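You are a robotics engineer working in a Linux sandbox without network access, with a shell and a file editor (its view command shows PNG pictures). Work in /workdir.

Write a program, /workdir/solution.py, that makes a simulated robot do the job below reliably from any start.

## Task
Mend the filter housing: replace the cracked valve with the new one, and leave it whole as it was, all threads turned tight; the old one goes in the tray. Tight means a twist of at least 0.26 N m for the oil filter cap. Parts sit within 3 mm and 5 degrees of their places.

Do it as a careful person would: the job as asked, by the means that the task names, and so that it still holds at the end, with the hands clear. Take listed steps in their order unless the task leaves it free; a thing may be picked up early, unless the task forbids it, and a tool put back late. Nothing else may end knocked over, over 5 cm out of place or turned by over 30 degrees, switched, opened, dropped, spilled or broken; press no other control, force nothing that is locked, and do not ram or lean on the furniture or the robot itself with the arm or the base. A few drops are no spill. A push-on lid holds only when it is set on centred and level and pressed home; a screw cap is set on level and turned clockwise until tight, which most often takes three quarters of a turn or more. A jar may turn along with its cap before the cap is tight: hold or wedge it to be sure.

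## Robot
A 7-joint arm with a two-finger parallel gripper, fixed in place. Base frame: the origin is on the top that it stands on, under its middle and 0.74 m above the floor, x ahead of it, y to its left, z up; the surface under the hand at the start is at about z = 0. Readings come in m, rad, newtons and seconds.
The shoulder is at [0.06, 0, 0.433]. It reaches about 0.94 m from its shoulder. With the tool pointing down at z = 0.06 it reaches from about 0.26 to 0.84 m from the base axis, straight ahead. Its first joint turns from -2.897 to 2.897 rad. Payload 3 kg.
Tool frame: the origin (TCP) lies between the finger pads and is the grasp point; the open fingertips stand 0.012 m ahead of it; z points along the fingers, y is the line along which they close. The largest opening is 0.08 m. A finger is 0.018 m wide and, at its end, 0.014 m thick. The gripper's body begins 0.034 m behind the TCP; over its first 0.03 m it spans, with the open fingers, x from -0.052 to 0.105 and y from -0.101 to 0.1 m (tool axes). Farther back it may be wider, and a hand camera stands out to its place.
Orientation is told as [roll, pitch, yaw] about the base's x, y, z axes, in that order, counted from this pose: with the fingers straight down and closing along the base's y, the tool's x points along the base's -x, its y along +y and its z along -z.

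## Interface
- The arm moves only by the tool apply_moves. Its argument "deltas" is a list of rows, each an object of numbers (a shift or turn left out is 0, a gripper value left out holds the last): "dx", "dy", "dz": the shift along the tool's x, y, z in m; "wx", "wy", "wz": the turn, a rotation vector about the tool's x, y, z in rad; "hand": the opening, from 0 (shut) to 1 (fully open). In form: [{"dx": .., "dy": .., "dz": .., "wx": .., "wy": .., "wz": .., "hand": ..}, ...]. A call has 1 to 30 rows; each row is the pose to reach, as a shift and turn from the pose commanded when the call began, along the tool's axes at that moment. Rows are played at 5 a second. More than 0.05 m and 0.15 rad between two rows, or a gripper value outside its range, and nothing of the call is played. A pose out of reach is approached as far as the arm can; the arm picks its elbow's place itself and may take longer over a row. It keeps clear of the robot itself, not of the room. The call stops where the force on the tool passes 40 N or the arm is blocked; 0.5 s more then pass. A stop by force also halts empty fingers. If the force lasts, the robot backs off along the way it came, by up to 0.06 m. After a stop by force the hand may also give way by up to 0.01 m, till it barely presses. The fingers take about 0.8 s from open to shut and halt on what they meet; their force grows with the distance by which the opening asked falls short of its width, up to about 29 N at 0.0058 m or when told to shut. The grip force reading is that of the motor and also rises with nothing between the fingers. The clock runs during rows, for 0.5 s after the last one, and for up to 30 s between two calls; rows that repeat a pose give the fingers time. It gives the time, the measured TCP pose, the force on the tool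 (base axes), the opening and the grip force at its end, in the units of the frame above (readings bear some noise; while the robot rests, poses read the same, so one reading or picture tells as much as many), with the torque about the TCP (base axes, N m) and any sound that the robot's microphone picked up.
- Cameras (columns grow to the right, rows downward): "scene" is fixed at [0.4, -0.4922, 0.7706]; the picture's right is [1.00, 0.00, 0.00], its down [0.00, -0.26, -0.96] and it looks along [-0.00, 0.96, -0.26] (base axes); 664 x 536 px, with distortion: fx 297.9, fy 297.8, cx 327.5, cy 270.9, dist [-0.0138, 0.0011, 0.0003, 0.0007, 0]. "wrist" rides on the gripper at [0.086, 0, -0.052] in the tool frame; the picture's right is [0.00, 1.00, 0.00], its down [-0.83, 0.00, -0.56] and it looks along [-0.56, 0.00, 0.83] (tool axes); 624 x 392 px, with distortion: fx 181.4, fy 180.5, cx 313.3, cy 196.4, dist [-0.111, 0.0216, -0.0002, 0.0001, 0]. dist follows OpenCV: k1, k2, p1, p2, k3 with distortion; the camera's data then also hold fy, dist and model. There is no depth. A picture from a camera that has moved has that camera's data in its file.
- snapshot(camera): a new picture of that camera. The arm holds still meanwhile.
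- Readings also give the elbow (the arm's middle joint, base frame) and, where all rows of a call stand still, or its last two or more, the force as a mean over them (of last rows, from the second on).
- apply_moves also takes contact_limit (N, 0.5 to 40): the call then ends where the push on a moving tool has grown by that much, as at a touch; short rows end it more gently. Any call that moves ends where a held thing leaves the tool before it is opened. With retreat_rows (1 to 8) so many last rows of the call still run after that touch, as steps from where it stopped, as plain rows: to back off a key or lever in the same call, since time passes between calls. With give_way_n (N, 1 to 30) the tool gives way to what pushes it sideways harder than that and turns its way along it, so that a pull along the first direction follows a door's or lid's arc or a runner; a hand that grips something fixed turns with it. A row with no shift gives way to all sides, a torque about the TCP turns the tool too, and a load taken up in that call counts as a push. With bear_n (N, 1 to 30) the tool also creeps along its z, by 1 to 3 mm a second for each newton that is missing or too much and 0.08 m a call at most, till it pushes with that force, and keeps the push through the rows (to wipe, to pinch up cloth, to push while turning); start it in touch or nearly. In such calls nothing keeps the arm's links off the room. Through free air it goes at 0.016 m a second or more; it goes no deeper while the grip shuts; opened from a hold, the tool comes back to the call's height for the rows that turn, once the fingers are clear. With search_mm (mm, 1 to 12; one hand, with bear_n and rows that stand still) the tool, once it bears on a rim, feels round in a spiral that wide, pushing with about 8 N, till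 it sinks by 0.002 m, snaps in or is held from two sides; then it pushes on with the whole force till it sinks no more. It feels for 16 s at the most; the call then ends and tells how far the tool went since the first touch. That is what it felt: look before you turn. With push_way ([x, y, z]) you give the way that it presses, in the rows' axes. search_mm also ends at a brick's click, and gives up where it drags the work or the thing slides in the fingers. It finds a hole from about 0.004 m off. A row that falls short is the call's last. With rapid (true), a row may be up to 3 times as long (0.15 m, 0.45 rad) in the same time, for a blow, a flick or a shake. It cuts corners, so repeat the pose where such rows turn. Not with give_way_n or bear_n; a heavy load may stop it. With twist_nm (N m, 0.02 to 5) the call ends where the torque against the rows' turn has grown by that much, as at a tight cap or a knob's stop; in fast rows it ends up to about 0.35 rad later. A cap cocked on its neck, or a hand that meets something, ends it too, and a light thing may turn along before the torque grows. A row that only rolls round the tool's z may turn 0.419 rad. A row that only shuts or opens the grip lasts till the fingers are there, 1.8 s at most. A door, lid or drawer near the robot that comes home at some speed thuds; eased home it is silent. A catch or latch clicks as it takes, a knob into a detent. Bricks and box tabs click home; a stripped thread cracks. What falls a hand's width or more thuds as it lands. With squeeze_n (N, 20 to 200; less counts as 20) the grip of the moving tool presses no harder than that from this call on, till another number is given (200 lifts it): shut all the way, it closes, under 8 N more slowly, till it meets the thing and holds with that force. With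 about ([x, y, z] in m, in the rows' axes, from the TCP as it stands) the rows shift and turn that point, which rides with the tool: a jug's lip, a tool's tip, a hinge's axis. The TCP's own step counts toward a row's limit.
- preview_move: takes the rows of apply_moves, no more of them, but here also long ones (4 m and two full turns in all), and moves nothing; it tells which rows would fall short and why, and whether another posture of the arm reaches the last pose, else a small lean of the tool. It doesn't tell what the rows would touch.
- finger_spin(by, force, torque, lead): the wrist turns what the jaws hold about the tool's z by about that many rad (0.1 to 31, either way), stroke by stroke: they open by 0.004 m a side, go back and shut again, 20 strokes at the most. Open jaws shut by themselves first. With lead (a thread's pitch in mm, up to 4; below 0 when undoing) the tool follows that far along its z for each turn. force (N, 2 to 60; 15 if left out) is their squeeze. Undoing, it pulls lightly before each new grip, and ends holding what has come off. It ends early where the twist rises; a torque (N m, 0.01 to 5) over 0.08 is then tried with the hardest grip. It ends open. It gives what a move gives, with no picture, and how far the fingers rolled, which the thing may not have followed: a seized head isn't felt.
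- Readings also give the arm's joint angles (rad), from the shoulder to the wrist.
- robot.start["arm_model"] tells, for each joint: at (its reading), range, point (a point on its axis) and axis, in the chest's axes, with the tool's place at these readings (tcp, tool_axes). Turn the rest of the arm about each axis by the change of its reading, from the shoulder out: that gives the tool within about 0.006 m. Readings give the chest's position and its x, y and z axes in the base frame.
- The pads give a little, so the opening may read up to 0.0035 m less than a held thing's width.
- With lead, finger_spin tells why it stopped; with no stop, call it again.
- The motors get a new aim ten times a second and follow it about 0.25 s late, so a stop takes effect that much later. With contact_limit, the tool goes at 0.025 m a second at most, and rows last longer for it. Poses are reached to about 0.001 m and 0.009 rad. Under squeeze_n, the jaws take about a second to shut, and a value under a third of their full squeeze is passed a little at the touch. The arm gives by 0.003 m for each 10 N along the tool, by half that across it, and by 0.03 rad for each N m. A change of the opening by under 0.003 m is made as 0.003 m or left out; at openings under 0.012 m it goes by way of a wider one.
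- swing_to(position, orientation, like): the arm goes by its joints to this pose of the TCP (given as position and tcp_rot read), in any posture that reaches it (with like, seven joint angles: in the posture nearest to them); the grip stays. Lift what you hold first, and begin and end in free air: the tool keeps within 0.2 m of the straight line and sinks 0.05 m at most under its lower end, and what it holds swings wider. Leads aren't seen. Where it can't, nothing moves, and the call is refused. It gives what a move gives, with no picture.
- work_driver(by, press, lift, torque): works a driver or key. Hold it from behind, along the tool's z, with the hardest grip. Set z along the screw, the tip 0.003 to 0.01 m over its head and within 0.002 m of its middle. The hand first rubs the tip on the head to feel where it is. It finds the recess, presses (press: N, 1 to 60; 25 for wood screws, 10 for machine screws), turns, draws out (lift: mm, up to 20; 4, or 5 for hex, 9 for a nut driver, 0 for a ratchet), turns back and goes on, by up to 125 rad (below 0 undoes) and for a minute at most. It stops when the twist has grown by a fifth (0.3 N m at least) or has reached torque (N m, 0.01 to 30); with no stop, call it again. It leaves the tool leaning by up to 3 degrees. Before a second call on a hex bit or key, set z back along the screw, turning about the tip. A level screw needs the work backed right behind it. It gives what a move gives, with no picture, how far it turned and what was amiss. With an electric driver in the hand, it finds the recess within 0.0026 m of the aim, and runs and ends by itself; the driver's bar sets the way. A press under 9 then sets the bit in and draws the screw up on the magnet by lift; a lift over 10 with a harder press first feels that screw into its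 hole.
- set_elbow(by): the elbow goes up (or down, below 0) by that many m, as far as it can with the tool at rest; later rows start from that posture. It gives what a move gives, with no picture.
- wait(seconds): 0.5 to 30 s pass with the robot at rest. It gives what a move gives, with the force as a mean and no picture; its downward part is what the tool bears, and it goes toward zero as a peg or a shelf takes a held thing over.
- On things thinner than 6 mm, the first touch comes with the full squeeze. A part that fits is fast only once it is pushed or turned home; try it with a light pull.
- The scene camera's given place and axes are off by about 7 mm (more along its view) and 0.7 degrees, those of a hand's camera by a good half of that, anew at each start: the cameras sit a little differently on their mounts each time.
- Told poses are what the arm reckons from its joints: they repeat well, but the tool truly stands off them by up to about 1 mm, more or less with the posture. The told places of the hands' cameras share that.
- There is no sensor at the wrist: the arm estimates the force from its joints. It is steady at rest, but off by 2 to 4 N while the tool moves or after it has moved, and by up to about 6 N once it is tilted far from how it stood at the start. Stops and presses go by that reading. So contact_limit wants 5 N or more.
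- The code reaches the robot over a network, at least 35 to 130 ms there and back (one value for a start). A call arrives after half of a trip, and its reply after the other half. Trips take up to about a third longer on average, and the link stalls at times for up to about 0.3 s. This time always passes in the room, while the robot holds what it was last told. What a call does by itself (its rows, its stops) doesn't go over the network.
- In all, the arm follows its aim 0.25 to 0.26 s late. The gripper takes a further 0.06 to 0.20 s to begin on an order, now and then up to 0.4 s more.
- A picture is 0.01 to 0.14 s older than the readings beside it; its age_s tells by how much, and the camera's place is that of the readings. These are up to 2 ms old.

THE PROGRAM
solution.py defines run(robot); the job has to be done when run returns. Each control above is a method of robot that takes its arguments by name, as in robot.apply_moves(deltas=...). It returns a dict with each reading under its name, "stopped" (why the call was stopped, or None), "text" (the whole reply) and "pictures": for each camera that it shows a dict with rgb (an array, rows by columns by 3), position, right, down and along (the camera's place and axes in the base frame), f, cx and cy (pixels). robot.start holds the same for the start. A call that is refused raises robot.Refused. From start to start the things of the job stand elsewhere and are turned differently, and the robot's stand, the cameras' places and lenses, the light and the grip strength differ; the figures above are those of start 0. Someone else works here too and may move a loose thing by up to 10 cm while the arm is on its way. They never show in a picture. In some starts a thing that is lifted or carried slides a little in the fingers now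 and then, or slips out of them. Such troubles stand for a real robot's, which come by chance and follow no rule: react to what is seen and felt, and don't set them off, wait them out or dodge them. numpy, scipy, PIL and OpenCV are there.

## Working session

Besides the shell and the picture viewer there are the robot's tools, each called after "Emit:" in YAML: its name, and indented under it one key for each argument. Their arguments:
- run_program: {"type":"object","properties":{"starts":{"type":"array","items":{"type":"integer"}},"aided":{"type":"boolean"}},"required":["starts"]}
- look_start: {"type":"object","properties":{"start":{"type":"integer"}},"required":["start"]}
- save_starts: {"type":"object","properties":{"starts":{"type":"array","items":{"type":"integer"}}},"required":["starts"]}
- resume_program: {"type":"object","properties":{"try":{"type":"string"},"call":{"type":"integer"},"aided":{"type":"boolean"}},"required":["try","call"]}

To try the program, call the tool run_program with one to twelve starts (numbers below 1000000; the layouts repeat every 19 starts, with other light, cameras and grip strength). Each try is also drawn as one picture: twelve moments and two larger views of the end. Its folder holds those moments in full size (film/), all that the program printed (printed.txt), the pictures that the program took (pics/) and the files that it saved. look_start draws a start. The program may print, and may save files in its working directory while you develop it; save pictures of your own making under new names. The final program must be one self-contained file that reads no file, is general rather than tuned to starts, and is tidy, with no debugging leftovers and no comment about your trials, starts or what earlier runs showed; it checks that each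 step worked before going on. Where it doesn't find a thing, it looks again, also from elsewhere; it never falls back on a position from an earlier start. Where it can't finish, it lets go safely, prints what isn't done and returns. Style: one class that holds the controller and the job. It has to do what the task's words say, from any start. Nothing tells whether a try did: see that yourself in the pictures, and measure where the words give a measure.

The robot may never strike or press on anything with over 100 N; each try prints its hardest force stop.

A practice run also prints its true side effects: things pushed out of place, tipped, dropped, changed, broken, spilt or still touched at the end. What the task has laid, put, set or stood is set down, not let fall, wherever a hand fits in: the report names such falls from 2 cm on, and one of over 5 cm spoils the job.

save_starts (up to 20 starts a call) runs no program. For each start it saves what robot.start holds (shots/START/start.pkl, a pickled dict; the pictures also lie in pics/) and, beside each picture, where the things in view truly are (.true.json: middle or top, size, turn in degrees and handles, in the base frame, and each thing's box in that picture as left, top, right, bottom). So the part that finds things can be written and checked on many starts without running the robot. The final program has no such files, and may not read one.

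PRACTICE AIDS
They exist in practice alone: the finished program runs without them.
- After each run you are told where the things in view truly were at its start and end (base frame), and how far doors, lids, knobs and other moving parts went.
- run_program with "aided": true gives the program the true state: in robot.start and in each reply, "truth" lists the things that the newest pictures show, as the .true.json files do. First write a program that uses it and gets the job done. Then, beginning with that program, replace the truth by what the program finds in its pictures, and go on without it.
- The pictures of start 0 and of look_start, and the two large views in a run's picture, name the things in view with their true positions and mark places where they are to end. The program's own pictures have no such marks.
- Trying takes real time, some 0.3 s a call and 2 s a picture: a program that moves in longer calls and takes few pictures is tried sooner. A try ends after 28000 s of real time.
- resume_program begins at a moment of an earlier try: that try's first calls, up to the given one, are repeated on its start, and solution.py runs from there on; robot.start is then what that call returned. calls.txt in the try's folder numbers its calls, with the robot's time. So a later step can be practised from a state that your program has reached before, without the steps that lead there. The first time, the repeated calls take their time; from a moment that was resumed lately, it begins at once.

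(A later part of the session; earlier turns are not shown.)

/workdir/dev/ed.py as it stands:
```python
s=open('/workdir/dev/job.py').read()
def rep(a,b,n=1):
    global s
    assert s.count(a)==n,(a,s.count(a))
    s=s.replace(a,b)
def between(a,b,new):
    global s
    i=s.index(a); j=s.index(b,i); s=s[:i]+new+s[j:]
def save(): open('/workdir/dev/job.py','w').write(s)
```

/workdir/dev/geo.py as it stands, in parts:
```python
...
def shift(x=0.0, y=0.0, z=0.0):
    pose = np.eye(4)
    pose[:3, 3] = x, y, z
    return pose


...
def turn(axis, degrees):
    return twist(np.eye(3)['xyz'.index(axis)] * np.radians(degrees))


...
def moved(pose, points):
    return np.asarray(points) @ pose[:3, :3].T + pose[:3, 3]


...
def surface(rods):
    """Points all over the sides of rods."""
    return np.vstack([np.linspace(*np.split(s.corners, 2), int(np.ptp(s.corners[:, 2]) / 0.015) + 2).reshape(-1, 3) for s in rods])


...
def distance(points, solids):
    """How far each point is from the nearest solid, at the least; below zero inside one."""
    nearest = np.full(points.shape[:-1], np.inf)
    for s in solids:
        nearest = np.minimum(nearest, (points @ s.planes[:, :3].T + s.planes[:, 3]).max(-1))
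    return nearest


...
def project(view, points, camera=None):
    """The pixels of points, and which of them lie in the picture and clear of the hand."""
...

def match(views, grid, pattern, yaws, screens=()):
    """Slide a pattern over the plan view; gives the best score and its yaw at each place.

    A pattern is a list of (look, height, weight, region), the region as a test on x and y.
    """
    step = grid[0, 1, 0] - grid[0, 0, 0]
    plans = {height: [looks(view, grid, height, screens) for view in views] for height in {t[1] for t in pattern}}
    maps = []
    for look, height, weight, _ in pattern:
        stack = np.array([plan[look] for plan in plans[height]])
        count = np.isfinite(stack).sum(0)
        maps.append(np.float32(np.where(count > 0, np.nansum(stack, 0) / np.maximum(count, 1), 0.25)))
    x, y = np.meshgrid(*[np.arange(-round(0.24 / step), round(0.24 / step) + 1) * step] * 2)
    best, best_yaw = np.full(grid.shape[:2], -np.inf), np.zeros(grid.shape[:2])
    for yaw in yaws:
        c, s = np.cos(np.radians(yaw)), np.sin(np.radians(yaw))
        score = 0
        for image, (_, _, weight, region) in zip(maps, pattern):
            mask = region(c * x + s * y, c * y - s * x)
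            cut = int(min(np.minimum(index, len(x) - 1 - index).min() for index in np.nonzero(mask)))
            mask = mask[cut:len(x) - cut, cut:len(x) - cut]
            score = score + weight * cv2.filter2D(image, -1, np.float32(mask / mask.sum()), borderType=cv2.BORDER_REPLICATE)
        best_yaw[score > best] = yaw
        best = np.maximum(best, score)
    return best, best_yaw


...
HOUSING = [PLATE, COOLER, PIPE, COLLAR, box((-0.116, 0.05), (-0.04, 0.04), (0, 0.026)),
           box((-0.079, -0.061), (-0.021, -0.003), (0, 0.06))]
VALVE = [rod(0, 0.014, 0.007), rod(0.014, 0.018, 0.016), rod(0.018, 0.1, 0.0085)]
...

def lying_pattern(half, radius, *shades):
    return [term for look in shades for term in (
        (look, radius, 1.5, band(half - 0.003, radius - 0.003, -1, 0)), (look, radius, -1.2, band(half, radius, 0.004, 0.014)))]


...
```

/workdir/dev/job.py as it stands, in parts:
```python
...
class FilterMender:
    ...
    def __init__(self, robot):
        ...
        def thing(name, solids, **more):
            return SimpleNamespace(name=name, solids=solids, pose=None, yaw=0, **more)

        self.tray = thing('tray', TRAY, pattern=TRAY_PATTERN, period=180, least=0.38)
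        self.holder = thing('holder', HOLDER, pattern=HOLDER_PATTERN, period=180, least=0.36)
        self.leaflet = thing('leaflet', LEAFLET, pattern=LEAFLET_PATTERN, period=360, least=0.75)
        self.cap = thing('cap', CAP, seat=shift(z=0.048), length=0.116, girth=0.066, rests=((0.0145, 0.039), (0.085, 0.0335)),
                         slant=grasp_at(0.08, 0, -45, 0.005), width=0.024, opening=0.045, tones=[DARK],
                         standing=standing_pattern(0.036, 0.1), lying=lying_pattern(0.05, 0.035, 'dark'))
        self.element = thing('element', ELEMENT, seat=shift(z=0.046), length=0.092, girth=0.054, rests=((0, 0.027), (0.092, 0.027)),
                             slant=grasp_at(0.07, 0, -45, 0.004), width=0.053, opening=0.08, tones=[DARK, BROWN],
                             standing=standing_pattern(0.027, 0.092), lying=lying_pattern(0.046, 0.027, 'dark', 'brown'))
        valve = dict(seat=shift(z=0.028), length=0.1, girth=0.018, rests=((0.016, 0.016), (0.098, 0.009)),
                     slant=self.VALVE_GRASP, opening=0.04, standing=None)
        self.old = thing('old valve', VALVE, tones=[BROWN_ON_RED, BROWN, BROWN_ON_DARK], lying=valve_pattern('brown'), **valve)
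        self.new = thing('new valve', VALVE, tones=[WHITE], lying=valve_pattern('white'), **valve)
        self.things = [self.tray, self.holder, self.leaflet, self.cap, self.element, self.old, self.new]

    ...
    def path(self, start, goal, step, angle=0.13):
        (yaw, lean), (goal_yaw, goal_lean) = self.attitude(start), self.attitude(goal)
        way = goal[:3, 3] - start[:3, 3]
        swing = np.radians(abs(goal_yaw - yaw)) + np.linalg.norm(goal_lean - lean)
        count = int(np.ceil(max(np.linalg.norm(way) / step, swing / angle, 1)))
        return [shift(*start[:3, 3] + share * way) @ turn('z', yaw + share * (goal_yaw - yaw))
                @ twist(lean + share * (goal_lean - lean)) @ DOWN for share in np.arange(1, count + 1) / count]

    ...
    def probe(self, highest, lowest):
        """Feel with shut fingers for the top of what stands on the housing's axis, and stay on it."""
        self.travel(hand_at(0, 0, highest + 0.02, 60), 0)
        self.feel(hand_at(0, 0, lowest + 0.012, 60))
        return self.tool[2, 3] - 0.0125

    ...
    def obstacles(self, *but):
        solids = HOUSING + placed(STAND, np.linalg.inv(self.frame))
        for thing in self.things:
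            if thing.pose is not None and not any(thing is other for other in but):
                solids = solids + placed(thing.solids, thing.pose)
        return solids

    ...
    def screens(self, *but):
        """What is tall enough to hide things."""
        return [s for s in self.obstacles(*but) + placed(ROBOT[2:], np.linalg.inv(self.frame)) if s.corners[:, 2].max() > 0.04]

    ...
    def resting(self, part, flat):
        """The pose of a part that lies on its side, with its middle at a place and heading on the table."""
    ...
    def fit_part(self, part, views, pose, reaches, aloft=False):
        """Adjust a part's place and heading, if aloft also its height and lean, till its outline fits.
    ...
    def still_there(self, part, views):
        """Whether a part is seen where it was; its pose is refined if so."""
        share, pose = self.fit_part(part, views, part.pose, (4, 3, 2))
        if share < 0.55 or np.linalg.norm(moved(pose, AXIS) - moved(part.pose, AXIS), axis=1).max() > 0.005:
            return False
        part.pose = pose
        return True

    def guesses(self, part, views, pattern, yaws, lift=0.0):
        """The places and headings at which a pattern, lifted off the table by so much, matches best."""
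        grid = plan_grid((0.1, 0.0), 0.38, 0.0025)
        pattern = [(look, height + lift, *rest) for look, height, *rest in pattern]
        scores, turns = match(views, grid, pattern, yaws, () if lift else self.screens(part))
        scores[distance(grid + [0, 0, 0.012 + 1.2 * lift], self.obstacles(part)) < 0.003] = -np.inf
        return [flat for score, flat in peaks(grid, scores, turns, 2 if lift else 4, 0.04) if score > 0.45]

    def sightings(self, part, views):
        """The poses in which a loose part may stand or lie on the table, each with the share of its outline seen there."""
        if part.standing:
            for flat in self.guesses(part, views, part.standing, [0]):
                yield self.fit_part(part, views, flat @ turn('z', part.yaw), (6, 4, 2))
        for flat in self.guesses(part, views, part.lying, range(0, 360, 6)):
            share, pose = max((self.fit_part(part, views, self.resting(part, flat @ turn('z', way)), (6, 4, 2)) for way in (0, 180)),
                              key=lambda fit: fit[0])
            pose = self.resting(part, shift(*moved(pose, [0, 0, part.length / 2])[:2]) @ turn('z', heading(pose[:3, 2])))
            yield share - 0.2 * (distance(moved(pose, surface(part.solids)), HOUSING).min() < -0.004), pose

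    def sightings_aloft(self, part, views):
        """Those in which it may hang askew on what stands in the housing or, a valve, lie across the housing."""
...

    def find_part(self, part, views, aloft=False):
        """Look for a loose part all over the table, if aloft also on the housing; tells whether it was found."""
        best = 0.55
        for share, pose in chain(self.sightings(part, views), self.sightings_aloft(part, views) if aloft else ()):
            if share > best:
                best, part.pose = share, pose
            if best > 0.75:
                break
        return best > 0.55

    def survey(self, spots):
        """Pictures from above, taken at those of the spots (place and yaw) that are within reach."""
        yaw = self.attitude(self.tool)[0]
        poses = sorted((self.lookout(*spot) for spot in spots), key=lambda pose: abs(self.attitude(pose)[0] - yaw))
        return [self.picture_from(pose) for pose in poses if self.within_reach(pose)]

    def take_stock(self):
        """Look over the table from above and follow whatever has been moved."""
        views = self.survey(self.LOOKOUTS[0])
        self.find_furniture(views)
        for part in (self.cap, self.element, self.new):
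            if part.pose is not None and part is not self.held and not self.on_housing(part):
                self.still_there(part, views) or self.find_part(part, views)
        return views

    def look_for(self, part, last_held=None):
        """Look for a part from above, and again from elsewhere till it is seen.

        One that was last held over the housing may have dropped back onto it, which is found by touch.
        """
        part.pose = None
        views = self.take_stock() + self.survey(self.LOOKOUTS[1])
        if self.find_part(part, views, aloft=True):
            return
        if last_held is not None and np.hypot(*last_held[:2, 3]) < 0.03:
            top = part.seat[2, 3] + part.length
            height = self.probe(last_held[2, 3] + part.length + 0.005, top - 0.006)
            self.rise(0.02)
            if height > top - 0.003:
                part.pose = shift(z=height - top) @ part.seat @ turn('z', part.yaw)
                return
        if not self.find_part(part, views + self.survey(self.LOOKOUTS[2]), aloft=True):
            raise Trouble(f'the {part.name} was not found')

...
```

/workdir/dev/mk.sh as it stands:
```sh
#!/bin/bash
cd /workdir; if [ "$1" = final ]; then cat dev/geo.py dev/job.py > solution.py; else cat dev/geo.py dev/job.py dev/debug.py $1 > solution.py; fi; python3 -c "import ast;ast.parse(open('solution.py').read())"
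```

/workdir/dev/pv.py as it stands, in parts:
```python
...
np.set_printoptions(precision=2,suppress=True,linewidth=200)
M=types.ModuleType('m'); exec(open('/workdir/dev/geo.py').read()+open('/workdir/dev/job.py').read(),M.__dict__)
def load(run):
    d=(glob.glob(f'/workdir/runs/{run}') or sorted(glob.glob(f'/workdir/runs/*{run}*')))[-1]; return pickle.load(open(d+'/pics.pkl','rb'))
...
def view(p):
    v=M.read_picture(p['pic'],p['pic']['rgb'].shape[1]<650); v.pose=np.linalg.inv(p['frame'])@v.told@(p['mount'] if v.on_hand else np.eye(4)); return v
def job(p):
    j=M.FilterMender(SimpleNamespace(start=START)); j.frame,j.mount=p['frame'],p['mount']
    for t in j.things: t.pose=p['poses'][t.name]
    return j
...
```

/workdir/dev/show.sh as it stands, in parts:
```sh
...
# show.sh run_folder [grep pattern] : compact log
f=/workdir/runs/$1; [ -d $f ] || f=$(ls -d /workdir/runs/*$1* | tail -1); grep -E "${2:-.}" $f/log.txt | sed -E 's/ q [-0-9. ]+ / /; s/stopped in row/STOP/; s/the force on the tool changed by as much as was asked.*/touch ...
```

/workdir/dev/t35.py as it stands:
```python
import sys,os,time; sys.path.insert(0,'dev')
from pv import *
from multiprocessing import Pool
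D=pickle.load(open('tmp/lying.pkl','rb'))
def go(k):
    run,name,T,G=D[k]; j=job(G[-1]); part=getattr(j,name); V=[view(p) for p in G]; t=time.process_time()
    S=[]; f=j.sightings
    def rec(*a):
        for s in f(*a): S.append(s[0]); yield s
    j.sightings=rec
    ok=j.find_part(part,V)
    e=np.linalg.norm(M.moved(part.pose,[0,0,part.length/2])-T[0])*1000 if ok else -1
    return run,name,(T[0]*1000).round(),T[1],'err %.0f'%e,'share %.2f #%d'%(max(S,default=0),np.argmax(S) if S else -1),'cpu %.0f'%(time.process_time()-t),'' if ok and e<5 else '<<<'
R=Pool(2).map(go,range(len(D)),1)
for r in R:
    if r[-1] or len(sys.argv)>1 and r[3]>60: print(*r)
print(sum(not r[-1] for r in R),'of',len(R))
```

```bash
cd /workdir; python3 - <<'EOF'
s=open('dev/geo.py').read()
def rep(a,b):
    global s
    assert s.count(a)==1,a
    s=s.replace(a,b)
rep('''def match(views, grid, pattern, yaws, screens=()):''','''def match(views, grid, pattern, yaws, screens=(), bulky=False):''')
rep('''the region as a test on x and y.
''','''the region as a test on x and y.
    Slanting views smear a bulky thing out, so there only what they agree on counts against it.
''')
rep('''        maps.append(np.float32(np.where(count > 0, np.nansum(stack, 0) / np.maximum(count, 1), 0.25)))''',
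'''        mean = np.nansum(stack, 0) / np.maximum(count, 1)
        maps.append(np.float32(np.where(count > 0, mean ** 3 if bulky and weight < 0 else mean, 0.25)))''')
open('dev/geo.py','w').write(s)
EOF
cat > /tmp/e5.py <<'EOF'
import sys; sys.path.insert(0,'/workdir/dev')
from ed import *
rep("lying_pattern(0.05, 0.035, 'dark')","lying_pattern(0.055, 0.041, 'dark')")
rep("lying_pattern(0.046, 0.027, 'dark', 'brown')","lying_pattern(0.05, 0.031, 'dark', 'brown')")
rep("() if lift else self.screens(part))","() if lift else self.screens(part), part.solids is not VALVE)")
rep('''        if part.standing:
            for flat in self.guesses(part, views, part.standing, [0]):
                yield self.fit_part(part, views, flat @ turn('z', part.yaw), (6, 4, 2))
''','''        reaches = (6, 4, 2) if part.solids is VALVE else (10, 6, 4, 2)
        if part.standing:
            for flat in self.guesses(part, views, part.standing, [0]):
                yield self.fit_part(part, views, flat @ turn('z', part.yaw), reaches)
''')
rep("self.resting(part, flat @ turn('z', way)), (6, 4, 2)) for way","self.resting(part, flat @ turn('z', way)), reaches) for way")
save()
EOF
python3 /tmp/e5.py; python3 - <<'EOF'
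s=open('/workdir/dev/geo.py').read()
a='''def lying_pattern(half, radius, *shades):
    return [term for look in shades for term in (
        (look, radius, 1.5,'''
assert a in s
print(s[s.index(a):][:330])
EOF
OMP_NUM_THREADS=1 python3 dev/t35.py v 2>/dev/null | cut -c1-100
```

```text
def lying_pattern(half, radius, *shades):
    return [term for look in shades for term in (
        (look, radius, 1.5, band(half - 0.003, radius - 0.003, -1, 0)), (look, radius, -1.2, band(half, radius, 0.004, 0.014)))]


# ---------------------------------------------------------------- the hand

DOWN = turn('y', 180)


def ha
035_start65 element [-195. -219.   46.] 0 err 540 share 0.59 #4 cpu 16 <<<
038_start2 element [-55. 148.  27.] 90 err 0 share 0.78 #5 cpu 12 
038_start6 element [  12. -124.   26.] 90 err 2 share 0.87 #4 cpu 12 
038_start6 element [ -14. -156.   27.] 90 err 1 share 0.92 #4 cpu 11 
038_start8 element [ -48. -185.   27.] 90 err 0 share 0.92 #4 cpu 14 
038_start8 element [ -29. -180.   27.] 90 err 1 share 0.96 #4 cpu 13 
040_start83 cap [262.  98.  36.] 95 err 2 share 0.77 #4 cpu 8 
041_start10 cap [-226. -188.   36.] 95 err 2 share 0.81 #3 cpu 9 
041_start10 cap [-223. -191.   36.] 95 err 1 share 0.98 #3 cpu 9 
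041_start10 cap [-238. -162.   36.] 95 err 1 share 0.85 #3 cpu 9 
041_start7 cap [  2. 139.  35.] 94 err 2 share 0.77 #4 cpu 8 
042_start7 cap [-28. 125.  36.] 95 err 1 share 0.83 #4 cpu 9 
042_start7 cap [ 104. -159.   36.] 95 err 1 share 0.92 #4 cpu 9 
043_start0 cap [-133.  129.   36.] 95 err 2 share 0.77 #3 cpu 10 
043_start10 cap [-108. -145.   36.] 95 err 2 share 0.83 #3 cpu 9 
043_start10 cap [  90. -165.   36.] 95 err 0 share 0.91 #4 cpu 9 
043_start12 cap [-118. -181.   36.] 95 err 2 share 0.83 #4 cpu 10 
043_start14 cap [-134. -130.   36.] 95 err 1 share 0.72 #3 cpu 14 
043_start14 element [-147.  100.   27.] 90 err 1 share 0.88 #4 cpu 13 
043_start3 cap [-169.  104.   36.] 95 err 1 share 0.84 #4 cpu 11 
043_start3 element [-129.  180.   27.] 90 err 1 share 0.74 #4 cpu 17 
043_start8 cap [-101. -165.   36.] 95 err 1 share 0.90 #4 cpu 9 
043_start8 element [ -82. -207.   27.] 90 err 1 share 0.97 #4 cpu 12 
43 of 44
```

```bash
cd /workdir; cat > /tmp/t.py <<'EOF'
import sys; sys.path.insert(0,'dev')
from pv import *
D=pickle.load(open('tmp/lying.pkl','rb'))
run,name,T,G=[d for d in D if d[0]=='035_start65'][0]
j=job(G[-1]); part=j.element; V=[view(p) for p in G]
print([(round(float(s),2),(M.moved(p,[0,0,.046])*1000).round()) for s,p in j.sightings(part,V)])
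print(j.fit_part(part,V,M.shift(*T[0][:2]),(6,4,2))[0], M.moved(j.frame,T[0]))
ims=[]
for v in V:
    im=np.ascontiguousarray(np.uint8(v.rgb[:,:,::-1])); px,ok=M.project(v,np.array([T[0]])); cv2.circle(im,tuple(np.int32(px[0])),20,(0,255,0)); ims.append(im[:300])
cv2.imwrite('tmp/s.png',np.vstack([np.hstack(ims[:2]),np.hstack(ims[2:])]))
EOF
python3 /tmp/t.py 2>/dev/null
```

```text
[(0.1, array([-150., -165.,   46.])), (0.0, array([-45., -45.,  46.])), (0.12, array([93., 58., 46.])), (0.1, array([141.,   7.,  46.])), (0.59, array([ 331., -101.,   31.])), (0.24, array([-145., -196.,   27.])), (0.55, array([332., -98.,  31.])), (0.41, array([ 300., -137.,   31.]))]
0.26666666666666666 [0.32 0.14 0.05]
```

View /workdir/tmp/s.png

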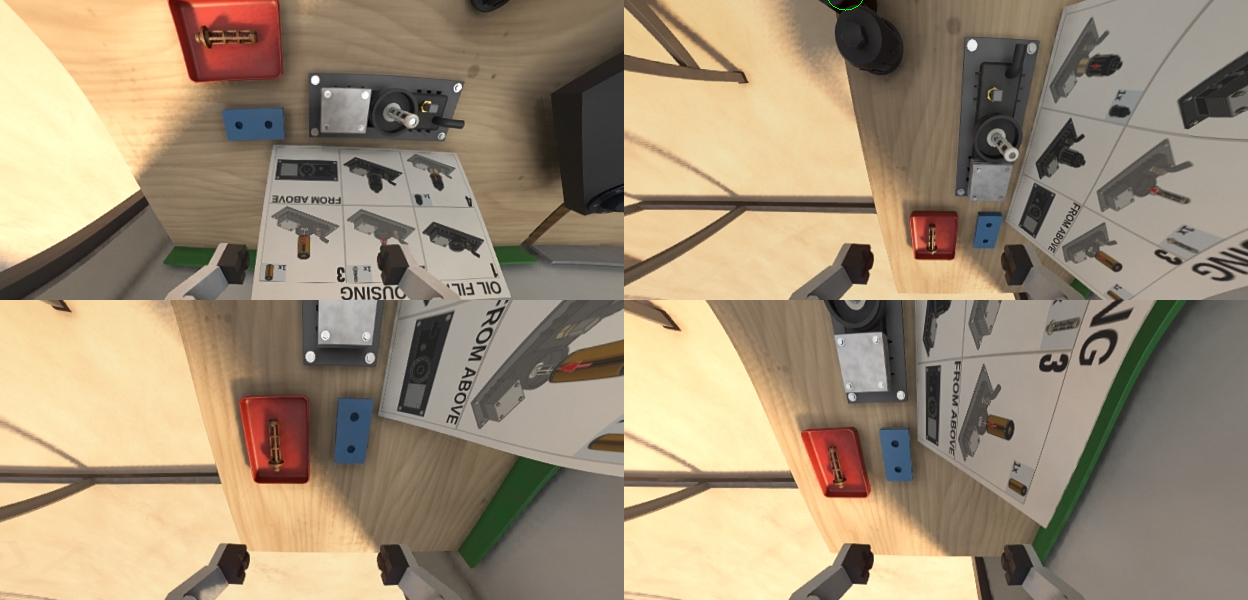

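```bash
cd /workdir; cat > /tmp/e6.py <<'EOF'
import sys; sys.path.insert(0,'/workdir/dev')
from ed import *
rep('''            yield share - 0.2 * (distance(moved(pose, surface(part.solids)), HOUSING).min() < -0.004), pose
''','''            overlaps = distance(moved(pose, surface(part.solids)), self.obstacles(part, self.leaflet)).min() < -0.004
            yield share - 0.2 * overlaps, pose
''')
between('''    def find_part(self''','''    def survey(self''','''    def find_part(self, part, views, aloft=False, least=0.55):
        """Look for a loose part all over the table, if aloft also on the housing; gives the share seen, or zero."""
        best = 0
        for share, pose in chain(self.sightings(part, views), self.sightings_aloft(part, views) if aloft else ()):
            if share > max(best, least):
                best, part.pose = share, pose
            if best > 0.75:
                break
        return best

''')
rep("self.still_there(part, views) or self.find_part(part, views)","self.still_there(part, views) or self.find_part(part, views, least=0.7)")
between('''        if self.find_part(part, views, aloft=True):
            return''','''            top = part.seat[2, 3] + part.length
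            height = self.probe(last_held''','''        share = self.find_part(part, views, aloft=True)
        if not share and last_held is not None and np.hypot(*last_held[:2, 3]) < 0.03:
''')
rep('''        if not self.find_part(part, views + self.survey(self.LOOKOUTS[2]), aloft=True):
            raise''','''        if share < 0.7:
            self.find_part(part, views + self.survey(self.LOOKOUTS[2]), aloft=True)
        if part.pose is None:
            raise''')
save()
EOF
python3 /tmp/e6.py; OMP_NUM_THREADS=1 python3 dev/t35.py 2>/dev/null | cut -c1-100; sed -n '/def look_for/,/# ---/p' dev/job.py; grep -n "NOT FOUND cap\|FOUND cap" runs/043_start8/log.txt runs/043_start12/log.txt runs/043_start14/log.txt | cut -c1-110 | head -30
```

```text
035_start65 element [-195. -219.   46.] 0 err 540 share 0.59 #4 cpu 14 <<<
43 of 44
    def look_for(self, part, last_held=None):
        """Look for a part from above, and again from elsewhere till it is seen.

        One that was last held over the housing may have dropped back onto it, which is found by touch.
        """
        part.pose = None
        views = self.take_stock() + self.survey(self.LOOKOUTS[1])
        share = self.find_part(part, views, aloft=True)
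        if not share and last_held is not None and np.hypot(*last_held[:2, 3]) < 0.03:
            top = part.seat[2, 3] + part.length
            height = self.probe(last_held[2, 3] + part.length + 0.005, top - 0.006)
            self.rise(0.02)
            if height > top - 0.003:
                part.pose = shift(z=height - top) @ part.seat @ turn('z', part.yaw)
                return
        if share < 0.7:
            self.find_part(part, views + self.survey(self.LOOKOUTS[2]), aloft=True)
        if part.pose is None:
            raise Trouble(f'the {part.name} was not found')

    # ------------------------------------------------------------ handling
runs/043_start8/log.txt:118:   NOT FOUND cap -101 -165 36
runs/043_start8/log.txt:129:   FOUND cap -100.9 -165.2 35.6 err -0.1 -0.2 -0.4 tilt 94/95
runs/043_start8/log.txt:140:   FOUND cap -101.4 -165.3 35.6 err -0.6 -0.3 -0.4 tilt 94/95
runs/043_start8/log.txt:162:   FOUND cap 58.6 -160.5 35.6 err 1.0 0.1 -0.4 tilt 94/95
runs/043_start8/log.txt:226:   FOUND cap -152.4 -124.8 58.0 err -0.7 0.8 -0.0 tilt 0/0
runs/043_start12/log.txt:123:   NOT FOUND cap -118 -181 36
runs/043_start12/log.txt:134:   FOUND cap -119.6 -180.0 35.6 err -1.3 1.0 -0.4 tilt 94/95
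runs/043_start12/log.txt:145:   FOUND cap -118.4 -180.1 35.6 err -0.1 0.9 -0.4 tilt 94/95
runs/043_start12/log.txt:167:   FOUND cap 80.2 -161.2 35.6 err 1.7 -0.1 -0.4 tilt 94/95
runs/043_start12/log.txt:229:   FOUND cap -149.1 -122.6 58.0 err -0.5 1.5 0.0 tilt 0/0
runs/043_start14/log.txt:113:   NOT FOUND cap -134 -130 36
runs/043_start14/log.txt:124:   FOUND cap -135.0 -129.1 35.6 err -1.1 0.7 -0.4 tilt 94/95
runs/043_start14/log.txt:135:   FOUND cap -134.5 -130.6 35.6 err -0.6 -0.9 -0.4 tilt 94/95
runs/043_start14/log.txt:196:   FOUND cap -150.6 -124.3 58.0 err -0.4 0.5 0.0 tilt 0/0
```

```bash
cd /workdir; dev/mk.sh; cat > dev/res.sh <<'EOF'
#!/bin/bash
# res.sh PREFIX : printed lines of a batch
cd /workdir; for d in runs/$1_*; do echo "$(basename $d): $(grep -v '^calls' $d/printed.txt | cut -c1-90 | tr '\n' ';')"; done
EOF
chmod +x dev/res.sh
```

```text
(no output)
```

Emit:
run_program:
  starts: [95,96,97,98,99,100,101,102,103,104,105,106]
  aided: true

```text
start 95: the program ran to its end; ended at 701 s after 340 calls; force stops 0; side effects: none; picture: runs/044_start95/film.png
truly, at the start (base frame, m): new valve middle [0.274, 0.618, 0.013], turned -174.0 degrees; oil filter cap middle [0.23, 0.364, 0.106], turned 45.0 degrees; scrap tray top [0.505, 0.485, 0.004], turned 45.0 degrees; tray middle [0.505, 0.485, 0.014], turned 45.0 degrees; valve holder middle [0.392, 0.569, 0.01], turned 45.0 degrees
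truly, at the end (base frame, m): oil filter cap middle [0.23, 0.364, 0.106], turned -135.0 degrees; cracked valve middle [0.501, 0.488, 0.018], turned 135.0 degrees; scrap tray top [0.505, 0.485, 0.004], turned 45.0 degrees; valve holder middle [0.392, 0.569, 0.01], turned 45.0 degrees; leaflet middle [0.063, 0.651, 0.133], turned 45.0 degrees; tray middle [0.505, 0.485, 0.014], turned 45.0 degrees
calls 340 sim 700.9 cpu 57

start 96: the program ran to its end; ended at 634 s after 319 calls; force stops 1, the hardest at 40 N; side effects: none; picture: runs/044_start96/film.png
truly, at the start (base frame, m): new valve middle [0.495, 0.487, 0.013], turned 84.0 degrees; oil filter cap middle [0.406, 0.329, 0.106], turned 45.0 degrees; scrap tray top [0.682, 0.449, 0.004], turned 45.0 degrees; leaflet middle [0.199, 0.499, 0.133], turned 43.0 degrees
truly, at the end (base frame, m): oil filter cap middle [0.406, 0.329, 0.106], turned 45.0 degrees; cracked valve middle [0.691, 0.457, 0.018], turned 106.0 degrees; scrap tray top [0.682, 0.449, 0.004], turned 45.0 degrees; leaflet middle [0.199, 0.499, 0.133], turned 43.0 degrees; valve holder middle [0.569, 0.534, 0.01], turned 45.0 degrees; tray middle [0.682, 0.449, 0.014], turned 45.0 degrees
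calls 319 sim 633.7 cpu 37

start 97: the program ran to its end; ended at 679 s after 330 calls; force stops 0; side effects: none; picture: runs/044_start97/film.png
truly, at the start (base frame, m): new valve middle [0.303, 0.553, 0.013], turned 11.0 degrees; oil filter cap middle [0.301, 0.364, 0.106], turned 45.0 degrees; scrap tray top [0.576, 0.484, 0.004], turned 45.0 degrees
truly, at the end (base frame, m): oil filter cap middle [0.301, 0.364, 0.106], turned 45.0 degrees; cracked valve middle [0.579, 0.48, 0.018], turned 135.0 degrees; scrap tray top [0.576, 0.484, 0.004], turned 45.0 degrees; leaflet middle [0.131, 0.602, 0.133], turned 44.0 degrees; valve holder middle [0.463, 0.569, 0.01], turned 45.0 degrees; tray middle [0.576, 0.484, 0.014], turned 45.0 degrees
calls 330 sim 678.6 cpu 36

start 98: the program ran to its end; ended at 697 s after 332 calls; force stops 0; side effects: none; picture: runs/044_start98/film.png
truly, at the start (base frame, m): new valve middle [0.609, -0.28, 0.016], turned -170.0 degrees; oil filter cap middle [0.47, -0.265, 0.106], turned -45.0 degrees; scrap tray top [0.591, -0.541, 0.004], turned -45.0 degrees
truly, at the end (base frame, m): oil filter cap middle [0.47, -0.265, 0.106], turned -45.0 degrees; cracked valve middle [0.586, -0.544, 0.018], turned 45.0 degrees; scrap tray top [0.591, -0.541, 0.004], turned -45.0 degrees; leaflet middle [0.701, -0.086, 0.133], turned -47.0 degrees; valve holder middle [0.675, -0.428, 0.01], turned -45.0 degrees; tray middle [0.591, -0.541, 0.014], turned -45.0 degrees
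calls 332 sim 696.5 cpu 36

start 99: the program ran to its end; ended at 781 s after 364 calls; force stops 0; side effects: none; picture: runs/044_start99/film.png
truly, at the start (base frame, m): new valve middle [0.459, 0.701, 0.013], turned -52.0 degrees; oil filter cap middle [0.336, 0.4, 0.106], turned 45.0 degrees; scrap tray top [0.612, 0.52, 0.004], turned 45.0 degrees
truly, at the end (base frame, m): oil filter cap middle [0.336, 0.4, 0.106], turned 45.0 degrees; cracked valve middle [0.616, 0.515, 0.018], turned 135.0 degrees; scrap tray top [0.612, 0.52, 0.004], turned 45.0 degrees; leaflet middle [0.09, 0.553, 0.133], turned 58.0 degrees; valve holder middle [0.499, 0.605, 0.01], turned 45.0 degrees; tray middle [0.612, 0.52, 0.014], turned 45.0 degrees
calls 364 sim 780.9 cpu 85

start 100: the program ran to its end; ended at 723 s after 356 calls; force stops 0; side effects: none; picture: runs/044_start100/film.png
truly, at the start (base frame, m): new valve middle [0.492, 0.362, 0.013], turned 14.0 degrees; oil filter cap middle [0.336, 0.4, 0.106], turned 45.0 degrees; scrap tray top [0.611, 0.52, 0.004], turned 45.0 degrees; leaflet middle [0.282, 0.62, 0.133], turned 44.0 degrees
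truly, at the end (base frame, m): oil filter cap middle [0.336, 0.4, 0.106], turned 45.0 degrees; cracked valve middle [0.61, 0.52, 0.018], turned 135.0 degrees; scrap tray top [0.612, 0.52, 0.004], turned 45.0 degrees; leaflet middle [0.282, 0.62, 0.133], turned 44.0 degrees; valve holder middle [0.498, 0.605, 0.01], turned 45.0 degrees; tray middle [0.612, 0.52, 0.014], turned 45.0 degrees
fit_cap: the cap slipped out of the fingers
calls 356 sim 723.4 cpu 48

start 101: the program ran to its end; ended at 664 s after 331 calls; force stops 0; side effects: none; picture: runs/044_start101/film.png
truly, at the start (base frame, m): new valve middle [0.392, 0.422, 0.016], turned -99.0 degrees; oil filter cap middle [0.265, 0.329, 0.106], turned 45.0 degrees; scrap tray top [0.541, 0.449, 0.004], turned 45.0 degrees; leaflet middle [0.144, 0.517, 0.133], turned 43.0 degrees; valve holder middle [0.428, 0.534, 0.01], turned 45.0 degrees; tray middle [0.541, 0.449, 0.014], turned 45.0 degrees
truly, at the end (base frame, m): oil filter cap middle [0.265, 0.329, 0.106], turned 45.0 degrees; cracked valve middle [0.543, 0.446, 0.018], turned 135.0 degrees; scrap tray top [0.541, 0.449, 0.004], turned 45.0 degrees; leaflet middle [0.144, 0.517, 0.133], turned 43.0 degrees; valve holder middle [0.428, 0.534, 0.01], turned 45.0 degrees; tray middle [0.541, 0.449, 0.014], turned 45.0 degrees
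calls 331 sim 664.4 cpu 39

start 102: the program ran to its end; ended at 797 s after 375 calls; force stops 0; side effects: none; picture: runs/044_start102/film.png
truly, at the start (base frame, m): new valve middle [0.367, 0.552, 0.013], turned 39.0 degrees; oil filter cap middle [0.23, 0.435, 0.106], turned 45.0 degrees; scrap tray top [0.505, 0.555, 0.004], turned 45.0 degrees; leaflet middle [0.108, 0.685, 0.133], turned 44.0 degrees
truly, at the end (base frame, m): oil filter cap middle [0.23, 0.435, 0.106], turned 45.0 degrees; cracked valve middle [0.501, 0.559, 0.018], turned 135.0 degrees; scrap tray top [0.505, 0.555, 0.004], turned 45.0 degrees; leaflet middle [0.108, 0.685, 0.133], turned 44.0 degrees; valve holder middle [0.392, 0.64, 0.01], turned 45.0 degrees; tray middle [0.505, 0.555, 0.014], turned 45.0 degrees
calls 375 sim 796.7 cpu 99

start 103: the program ran to its end; ended at 807 s after 387 calls; force stops 0; side effects: none; picture: runs/044_start103/film.png
truly, at the start (base frame, m): new valve middle [0.466, 0.465, 0.013], turned -109.0 degrees; oil filter cap middle [0.301, 0.435, 0.106], turned 45.0 degrees; scrap tray top [0.576, 0.555, 0.004], turned 45.0 degrees; leaflet middle [0.19, 0.575, 0.133], turned 44.0 degrees
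truly, at the end (base frame, m): oil filter cap middle [0.301, 0.435, 0.106], turned 45.0 degrees; cracked valve middle [0.572, 0.558, 0.018], turned 135.0 degrees; scrap tray top [0.576, 0.555, 0.004], turned 45.0 degrees; leaflet middle [0.19, 0.575, 0.133], turned 44.0 degrees; valve holder middle [0.463, 0.64, 0.01], turned 45.0 degrees; tray middle [0.576, 0.555, 0.014], turned 45.0 degrees
calls 387 sim 806.8 cpu 77

start 104: the program ran to its end; ended at 884 s after 441 calls; force stops 0; side effects: none; picture: runs/044_start104/film.png
truly, at the start (base frame, m): new valve middle [0.374, 0.616, 0.013], turned 42.0 degrees; oil filter cap middle [0.265, 0.47, 0.106], turned 45.0 degrees; scrap tray top [0.541, 0.59, 0.004], turned 45.0 degrees
truly, at the end (base frame, m): oil filter cap middle [0.265, 0.47, 0.106], turned -29.0 degrees; cracked valve middle [0.536, 0.595, 0.018], turned 135.0 degrees; scrap tray top [0.541, 0.591, 0.004], turned 45.0 degrees; leaflet middle [0.184, 0.715, 0.133], turned 47.0 degrees; valve holder middle [0.428, 0.675, 0.01], turned 45.0 degrees; tray middle [0.541, 0.591, 0.014], turned 45.0 degrees
fit_cap: the cap could not be gripped
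calls 441 sim 884.1 cpu 55

start 105: the program ran to its end; ended at 766 s after 370 calls; force stops 0; side effects: none; picture: runs/044_start105/film.png
truly, at the start (base frame, m): new valve middle [0.333, 0.732, 0.013], turned 96.0 degrees; oil filter cap middle [0.265, 0.47, 0.106], turned 45.0 degrees; scrap tray top [0.541, 0.591, 0.004], turned 45.0 degrees; leaflet middle [0.009, 0.598, 0.133], turned 40.0 degrees
truly, at the end (base frame, m): oil filter cap middle [0.265, 0.47, 0.106], turned 44.0 degrees; cracked valve middle [0.536, 0.594, 0.018], turned 135.0 degrees; scrap tray top [0.541, 0.591, 0.004], turned 45.0 degrees; leaflet middle [0.009, 0.598, 0.133], turned 40.0 degrees; valve holder middle [0.428, 0.675, 0.01], turned 45.0 degrees; tray middle [0.541, 0.591, 0.014], turned 45.0 degrees
calls 370 sim 766.1 cpu 84

start 106: the program ran to its end; ended at 639 s after 325 calls; force stops 0; side effects: none; picture: runs/044_start106/film.png
truly, at the start (base frame, m): new valve middle [0.299, 0.706, 0.013], turned 82.0 degrees; oil filter cap middle [0.265, 0.47, 0.106], turned 45.0 degrees; scrap tray top [0.541, 0.591, 0.004], turned 45.0 degrees; tray middle [0.541, 0.591, 0.014], turned 45.0 degrees
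truly, at the end (base frame, m): oil filter cap middle [0.265, 0.47, 0.106], turned -135.0 degrees; cracked valve middle [0.537, 0.593, 0.018], turned 135.0 degrees; scrap tray top [0.541, 0.591, 0.004], turned 45.0 degrees; leaflet middle [0.085, 0.738, 0.133], turned 43.0 degrees; valve holder middle [0.428, 0.675, 0.01], turned 45.0 degrees; tray middle [0.541, 0.591, 0.014], turned 45.0 degrees
calls 325 sim 638.5 cpu 33
```

```bash
cd /workdir; awk '/take<hang_cap/{f=1} f' runs/044_start104/log.txt | grep -E "hang_cap|shut_on|TROUBLE|FOUND cap|PROBE|RECOV|screw<|HOLD" | sed -E 's/ q [-0-9. ]+ / /; s/stopped in row/STOP/; s/the force on the tool changed by as much as was asked.*/touch/' | cut -c1-135 | awk '!/shut_on/ || ++n%2==0' | head -90; grep -B3 -A3 "passed its limit" runs/044_start96/log.txt | sed -E 's/ q [-0-9. ]+ / /' | cut -c1-150
```

```text
235 move<take<hang_cap t475 p -151.6 110.4 138.2 F 0 -2 2 Tz0.06 gap44.8 
236 feel<take<hang_cap t478 p -150.4 109.6 118.3 F -0 -2 2 Tz0.18 gap44.8 
237 feel<take<hang_cap t480 p -150.6 109.6 114.1 F -1 -2 2 Tz0.21 gap44.8 
240 move<take<hang_cap t483 p -150.7 109.0 163.8 F -0 -2 2 Tz0.02 gap44.8 
   NOT FOUND cap -231 84 58
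   FOUND cap -231.4 84.2 58.0 err -0.4 0.5 0.0 tilt 0/0
   FOUND cap -232.0 84.6 58.0 err -1.0 0.9 0.0 tilt 0/0
267 move<take<hang_cap t538 p -232.3 84.2 138.2 F -1 -1 -0 Tz0.04 gap44.8 
268 feel<take<hang_cap t541 p -231.5 85.1 117.6 F -0 -2 -0 Tz0.17 gap44.8 
269 feel<take<hang_cap t542 p -231.2 84.9 113.6 F -0 -1 -0 Tz0.29 gap44.8 
270 set_fingers<shut_on<take t543 p -231.2 84.9 113.6 F -0 -1 -0 Tz0.27 gap26.2 
273 move<take<hang_cap t546 p -231.2 84.2 163.7 F 1 -1 0 Tz-0.09 gap45.1 
   FOUND cap -231.5 84.3 58.0 err -0.6 0.6 0.0 tilt 0/0
277 move<take<hang_cap t553 p -230.8 84.0 138.6 F 1 -2 -1 Tz0.16 gap45.1 
278 feel<take<hang_cap t556 p -232.1 84.3 118.1 F -0 -2 2 Tz0.01 gap45.1 
279 feel<take<hang_cap t557 p -232.0 84.5 113.8 F 0 -2 1 Tz0.11 gap45.1 
280 set_fingers<shut_on<take t559 p -231.9 84.5 113.8 F 0 -2 1 Tz0.10 gap25.9 
283 move<take<hang_cap t562 p -232.1 84.1 163.7 F 1 -1 -0 Tz0.03 gap44.8 
   FOUND cap -231.9 84.4 58.0 err -1.0 0.7 0.0 tilt 0/0
287 move<take<hang_cap t568 p -231.8 84.1 138.8 F -0 -1 0 Tz0.13 gap44.8 
288 feel<take<hang_cap t571 p -231.4 84.2 117.2 F -0 -0 0 Tz0.00 gap44.8 
289 feel<take<hang_cap t572 p -231.4 84.3 113.1 F -1 -0 -0 Tz0.09 gap44.8 
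290 set_fingers<shut_on<take t574 p -231.4 84.3 113.1 F -1 -0 -0 Tz0.08 gap27.0 
293 move<take<hang_cap t577 p -232.6 84.4 162.9 F 0 -0 0 Tz-0.11 gap45.1 
   FOUND cap -231.0 84.3 58.0 err -0.0 0.6 0.0 tilt 0/0
297 move<take<hang_cap t584 p -231.4 84.7 138.6 F -0 -1 2 Tz0.09 gap45.1 
298 feel<take<hang_cap t587 p -230.7 83.9 117.6 F -1 -2 1 Tz-0.01 gap45.1 
299 feel<take<hang_cap t589 p -230.9 84.1 113.7 F -1 -1 1 Tz0.11 gap45.1 
300 set_fingers<shut_on<take t590 p -230.9 84.1 113.7 F -1 -1 2 Tz0.10 gap27.0 
303 move<take<hang_cap t593 p -230.9 84.1 163.7 F -1 -2 1 Tz-0.09 gap45.1 
   FOUND cap -231.8 84.2 58.0 err -0.8 0.5 0.0 tilt 0/0
307 move<take<hang_cap t601 p -231.6 84.5 138.7 F 0 -1 1 Tz0.12 gap45.1 
308 feel<take<hang_cap t604 p -231.2 84.3 118.0 F -0 -1 2 Tz0.05 gap45.1 
309 feel<take<hang_cap t606 p -231.7 84.0 113.2 F -0 -1 2 Tz0.11 gap45.1 
310 set_fingers<shut_on<take t607 p -231.7 84.0 113.3 F -0 -1 2 Tz0.11 gap25.9 
313 move<take<hang_cap t610 p -232.4 84.1 164.3 F -1 -2 -0 Tz0.04 gap44.8 
   FOUND cap -231.0 84.0 58.0 err -0.0 0.3 0.0 tilt 0/0
317 move<take<hang_cap t618 p -231.2 83.6 138.4 F -1 -1 2 Tz0.03 gap44.8 
318 feel<take<hang_cap t621 p -230.4 84.5 117.3 F -1 -1 1 Tz0.11 gap44.8 
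319 feel<take<hang_cap t623 p -230.6 84.5 113.6 F -1 -1 1 Tz0.19 gap44.8 
320 set_fingers<shut_on<take t624 p -230.6 84.5 113.5 F -1 -1 1 Tz0.20 gap26.2 
323 move<take<hang_cap t628 p -230.9 84.2 163.5 F -0 -1 0 Tz-0.06 gap45.1 
   TROUBLE the cap could not be gripped
   FOUND cap -231.4 83.8 58.0 err -0.5 0.1 0.0 tilt 0/0
   RECOVERED new valve -0 -1 78 t0; il filter cap -231 84 58 t0; ilter element 1 -1 92 t0; cracked valve 280 -106 18 t95;
   FOUND cap -231.5 84.1 58.0 err -0.6 0.4 0.0 tilt 0/0
342 move<take<hang_cap t666 p -231.3 83.6 137.9 F -1 -0 1 Tz0.05 gap45.1 
343 feel<take<hang_cap t668 p -232.0 84.2 117.5 F -2 0 -0 Tz0.07 gap45.1 
344 feel<take<hang_cap t670 p -232.3 84.1 113.6 F -1 1 -0 Tz-0.04 gap45.1 
345 set_fingers<shut_on<take t672 p -232.0 84.1 113.6 F -1 0 -0 Tz0.04 gap23.5 
347 move<rise<hang_cap t674 p -232.5 83.4 135.9 F -1 -1 -3 Tz-0.11 gap23.5 
348 move<carry<hang_cap t675 p -204.2 73.3 136.0 F -2 -2 -1 Tz0.10 gap23.5 
   HOLD cap err -0.4 1.5 0.2 tilt 0.2/0
354 feel<hang_cap<fit_cap t685 p -0.2 -0.1 256.1 F -0 -2 1 Tz0.04 gap23.5 
355 feel<hang_cap<fit_cap t689 p 0.4 -0.1 241.4 F 0 -1 1 Tz0.13 gap23.5 
356 feel<hang_cap<fit_cap t694 p 0.2 -0.1 195.2 F 0 -1 -1 Tz-0.05 gap23.5 
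357 feel<hang_cap<fit_cap t696 p -0.1 -0.1 181.4 F 1 -2 -1 Tz0.03 gap23.5 
358 feel<hang_cap<fit_cap t698 p 0.0 0.1 175.8 F 2 0 -3 Tz0.01 gap23.5 STOP 6: touch
359 press<hang_cap<fit_cap t715 p 1.6 -0.8 175.8 F -1 -1 7 Tz0.02 gap23.5 the tool went since the first touch: [0.0019, 0.0005, -0.0001
360 set_fingers<let_go<hang_cap t717 p 1.6 -0.6 175.8 F 1 -1 1 Tz-0.08 gap45.4 
361 move<rise<hang_cap t718 p 0.9 -2.5 204.3 F -0 -0 -0 Tz-0.16 gap45.4 
   PROBE 173.4
374 set_fingers<shut_on<grip_cap t744 p -0.5 -0.1 171.0 F -1 -1 0 Tz0.06 gap23.8 
377 screw<screw_cap_down<fit_cap t751 p -0.1 -0.1 169.3 F -3 -1 4 Tz-0.02 gap23.8 
378 screw<screw_cap_down<fit_cap t752 p -0.2 -0.1 169.1 F -4 -2 5 Tz0.02 gap23.8 
382 set_fingers<shut_on<grip_cap t762 p 0.0 0.2 168.5 F -1 1 1 Tz-0.08 gap23.8 
385 screw<screw_cap_down<fit_cap t769 p -0.1 0.1 166.7 F -1 1 1 Tz0.05 gap23.8 
386 screw<screw_cap_down<fit_cap t770 p -0.2 0.0 166.5 F -1 -1 0 Tz-0.09 gap23.8 
390 set_fingers<shut_on<grip_cap t780 p 0.1 -0.3 166.7 F -1 -3 -0 Tz-0.03 gap23.8 
393 screw<screw_cap_down<fit_cap t787 p -0.5 0.3 165.2 F 3 1 0 Tz0.21 gap23.8 
394 screw<screw_cap_down<fit_cap t788 p -0.5 0.3 165.0 F 3 1 0 Tz0.03 gap23.8 
398 set_fingers<shut_on<grip_cap t797 p -0.1 0.2 165.7 F 2 -1 0 Tz-0.06 gap23.8 
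401 screw<screw_cap_down<fit_cap t804 p 0.1 -0.1 163.7 F -4 -3 3 Tz0.00 gap23.8 
402 screw<screw_cap_down<fit_cap t805 p 0.1 -0.1 163.5 F -3 -1 2 Tz-0.07 gap23.8 
406 set_fingers<shut_on<grip_cap t815 p 0.1 -0.0 163.2 F -0 -2 1 Tz0.01 gap23.8 
409 screw<screw_cap_down<fit_cap t822 p -0.2 -0.1 162.4 F -2 0 1 Tz0.04 gap23.8 
410 screw<screw_cap_down<fit_cap t827 p -0.3 0.2 161.4 F 3 0 2 Tz0.17 gap23.8 
414 set_fingers<shut_on<grip_cap t836 p -0.1 0.5 161.8 F 1 -1 1 Tz-0.03 gap23.8 
417 screw<screw_cap_down<fit_cap t843 p 0.5 0.3 160.7 F -3 -0 3 Tz0.07 gap23.8 
418 screw<screw_cap_down<fit_cap t849 p 0.1 -0.4 159.7 F -6 -2 5 Tz0.30 gap23.8 
422 set_fingers<shut_on<grip_cap t858 p 0.4 -0.3 160.1 F -2 -1 2 Tz0.03 gap23.8 
425 screw<screw_cap_down<fit_cap t861 p 0.3 -0.5 160.0 F -1 -0 1 Tz-0.30 gap24.0 STOP 3: the torque grew by the amount asked; the comma
426 screw<tighten<screw_cap_down t862 p 0.4 -0.4 160.0 F -1 -1 1 Tz0.45 gap23.8 
427 screw<tighten<screw_cap_down t863 p 0.3 -0.4 160.0 F -1 -1 0 Tz0.56 gap23.8 
428 screw<tighten<screw_cap_down t864 p 0.3 -0.4 160.0 F -1 -0 0 Tz0.52 gap23.8 
429 screw<tighten<screw_cap_down t865 p 0.2 -0.3 160.0 F -1 0 1 Tz0.70 gap24.0 
430 screw<tighten<screw_cap_down t866 p 0.2 -0.3 160.0 F -1 -1 0 Tz0.76 gap24.3 
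431 screw<tighten<screw_cap_down t868 p 0.1 0.1 159.9 F -0 0 0 Tz0.59 gap24.8 
   PROBE 164.5
   HOLD cap err -0.5 -0.5 0.8 tilt 0.3/0
101 move<carry<set_down t226 p -149.6 -124.8 135.6 F 1 0 -1 Tz0.01 gap23.8 
102 feel<set_down<park t228 p -150.2 -125.5 119.1 F 1 -1 -1 Tz0.00 gap23.8 
103 feel<set_down<park t230 p -150.4 -125.5 114.1 F 0 -1 2 Tz0.12 gap23.8 stopped in row 8: the force on the tool passed its limit at 40 N (the readi
104 set_fingers<let_go<set_down t232 p -150.4 -125.5 114.0 F 1 -1 0 Tz0.13 gap47.6 
105 move<rise<set_down t233 p -150.3 -125.5 154.0 F -0 -2 -1 Tz-0.05 gap47.6 
106 move<travel<remove_element t234 p -150.4 -125.1 187.7 F 0 -1 -1 Tz0.00 gap47.6 
```

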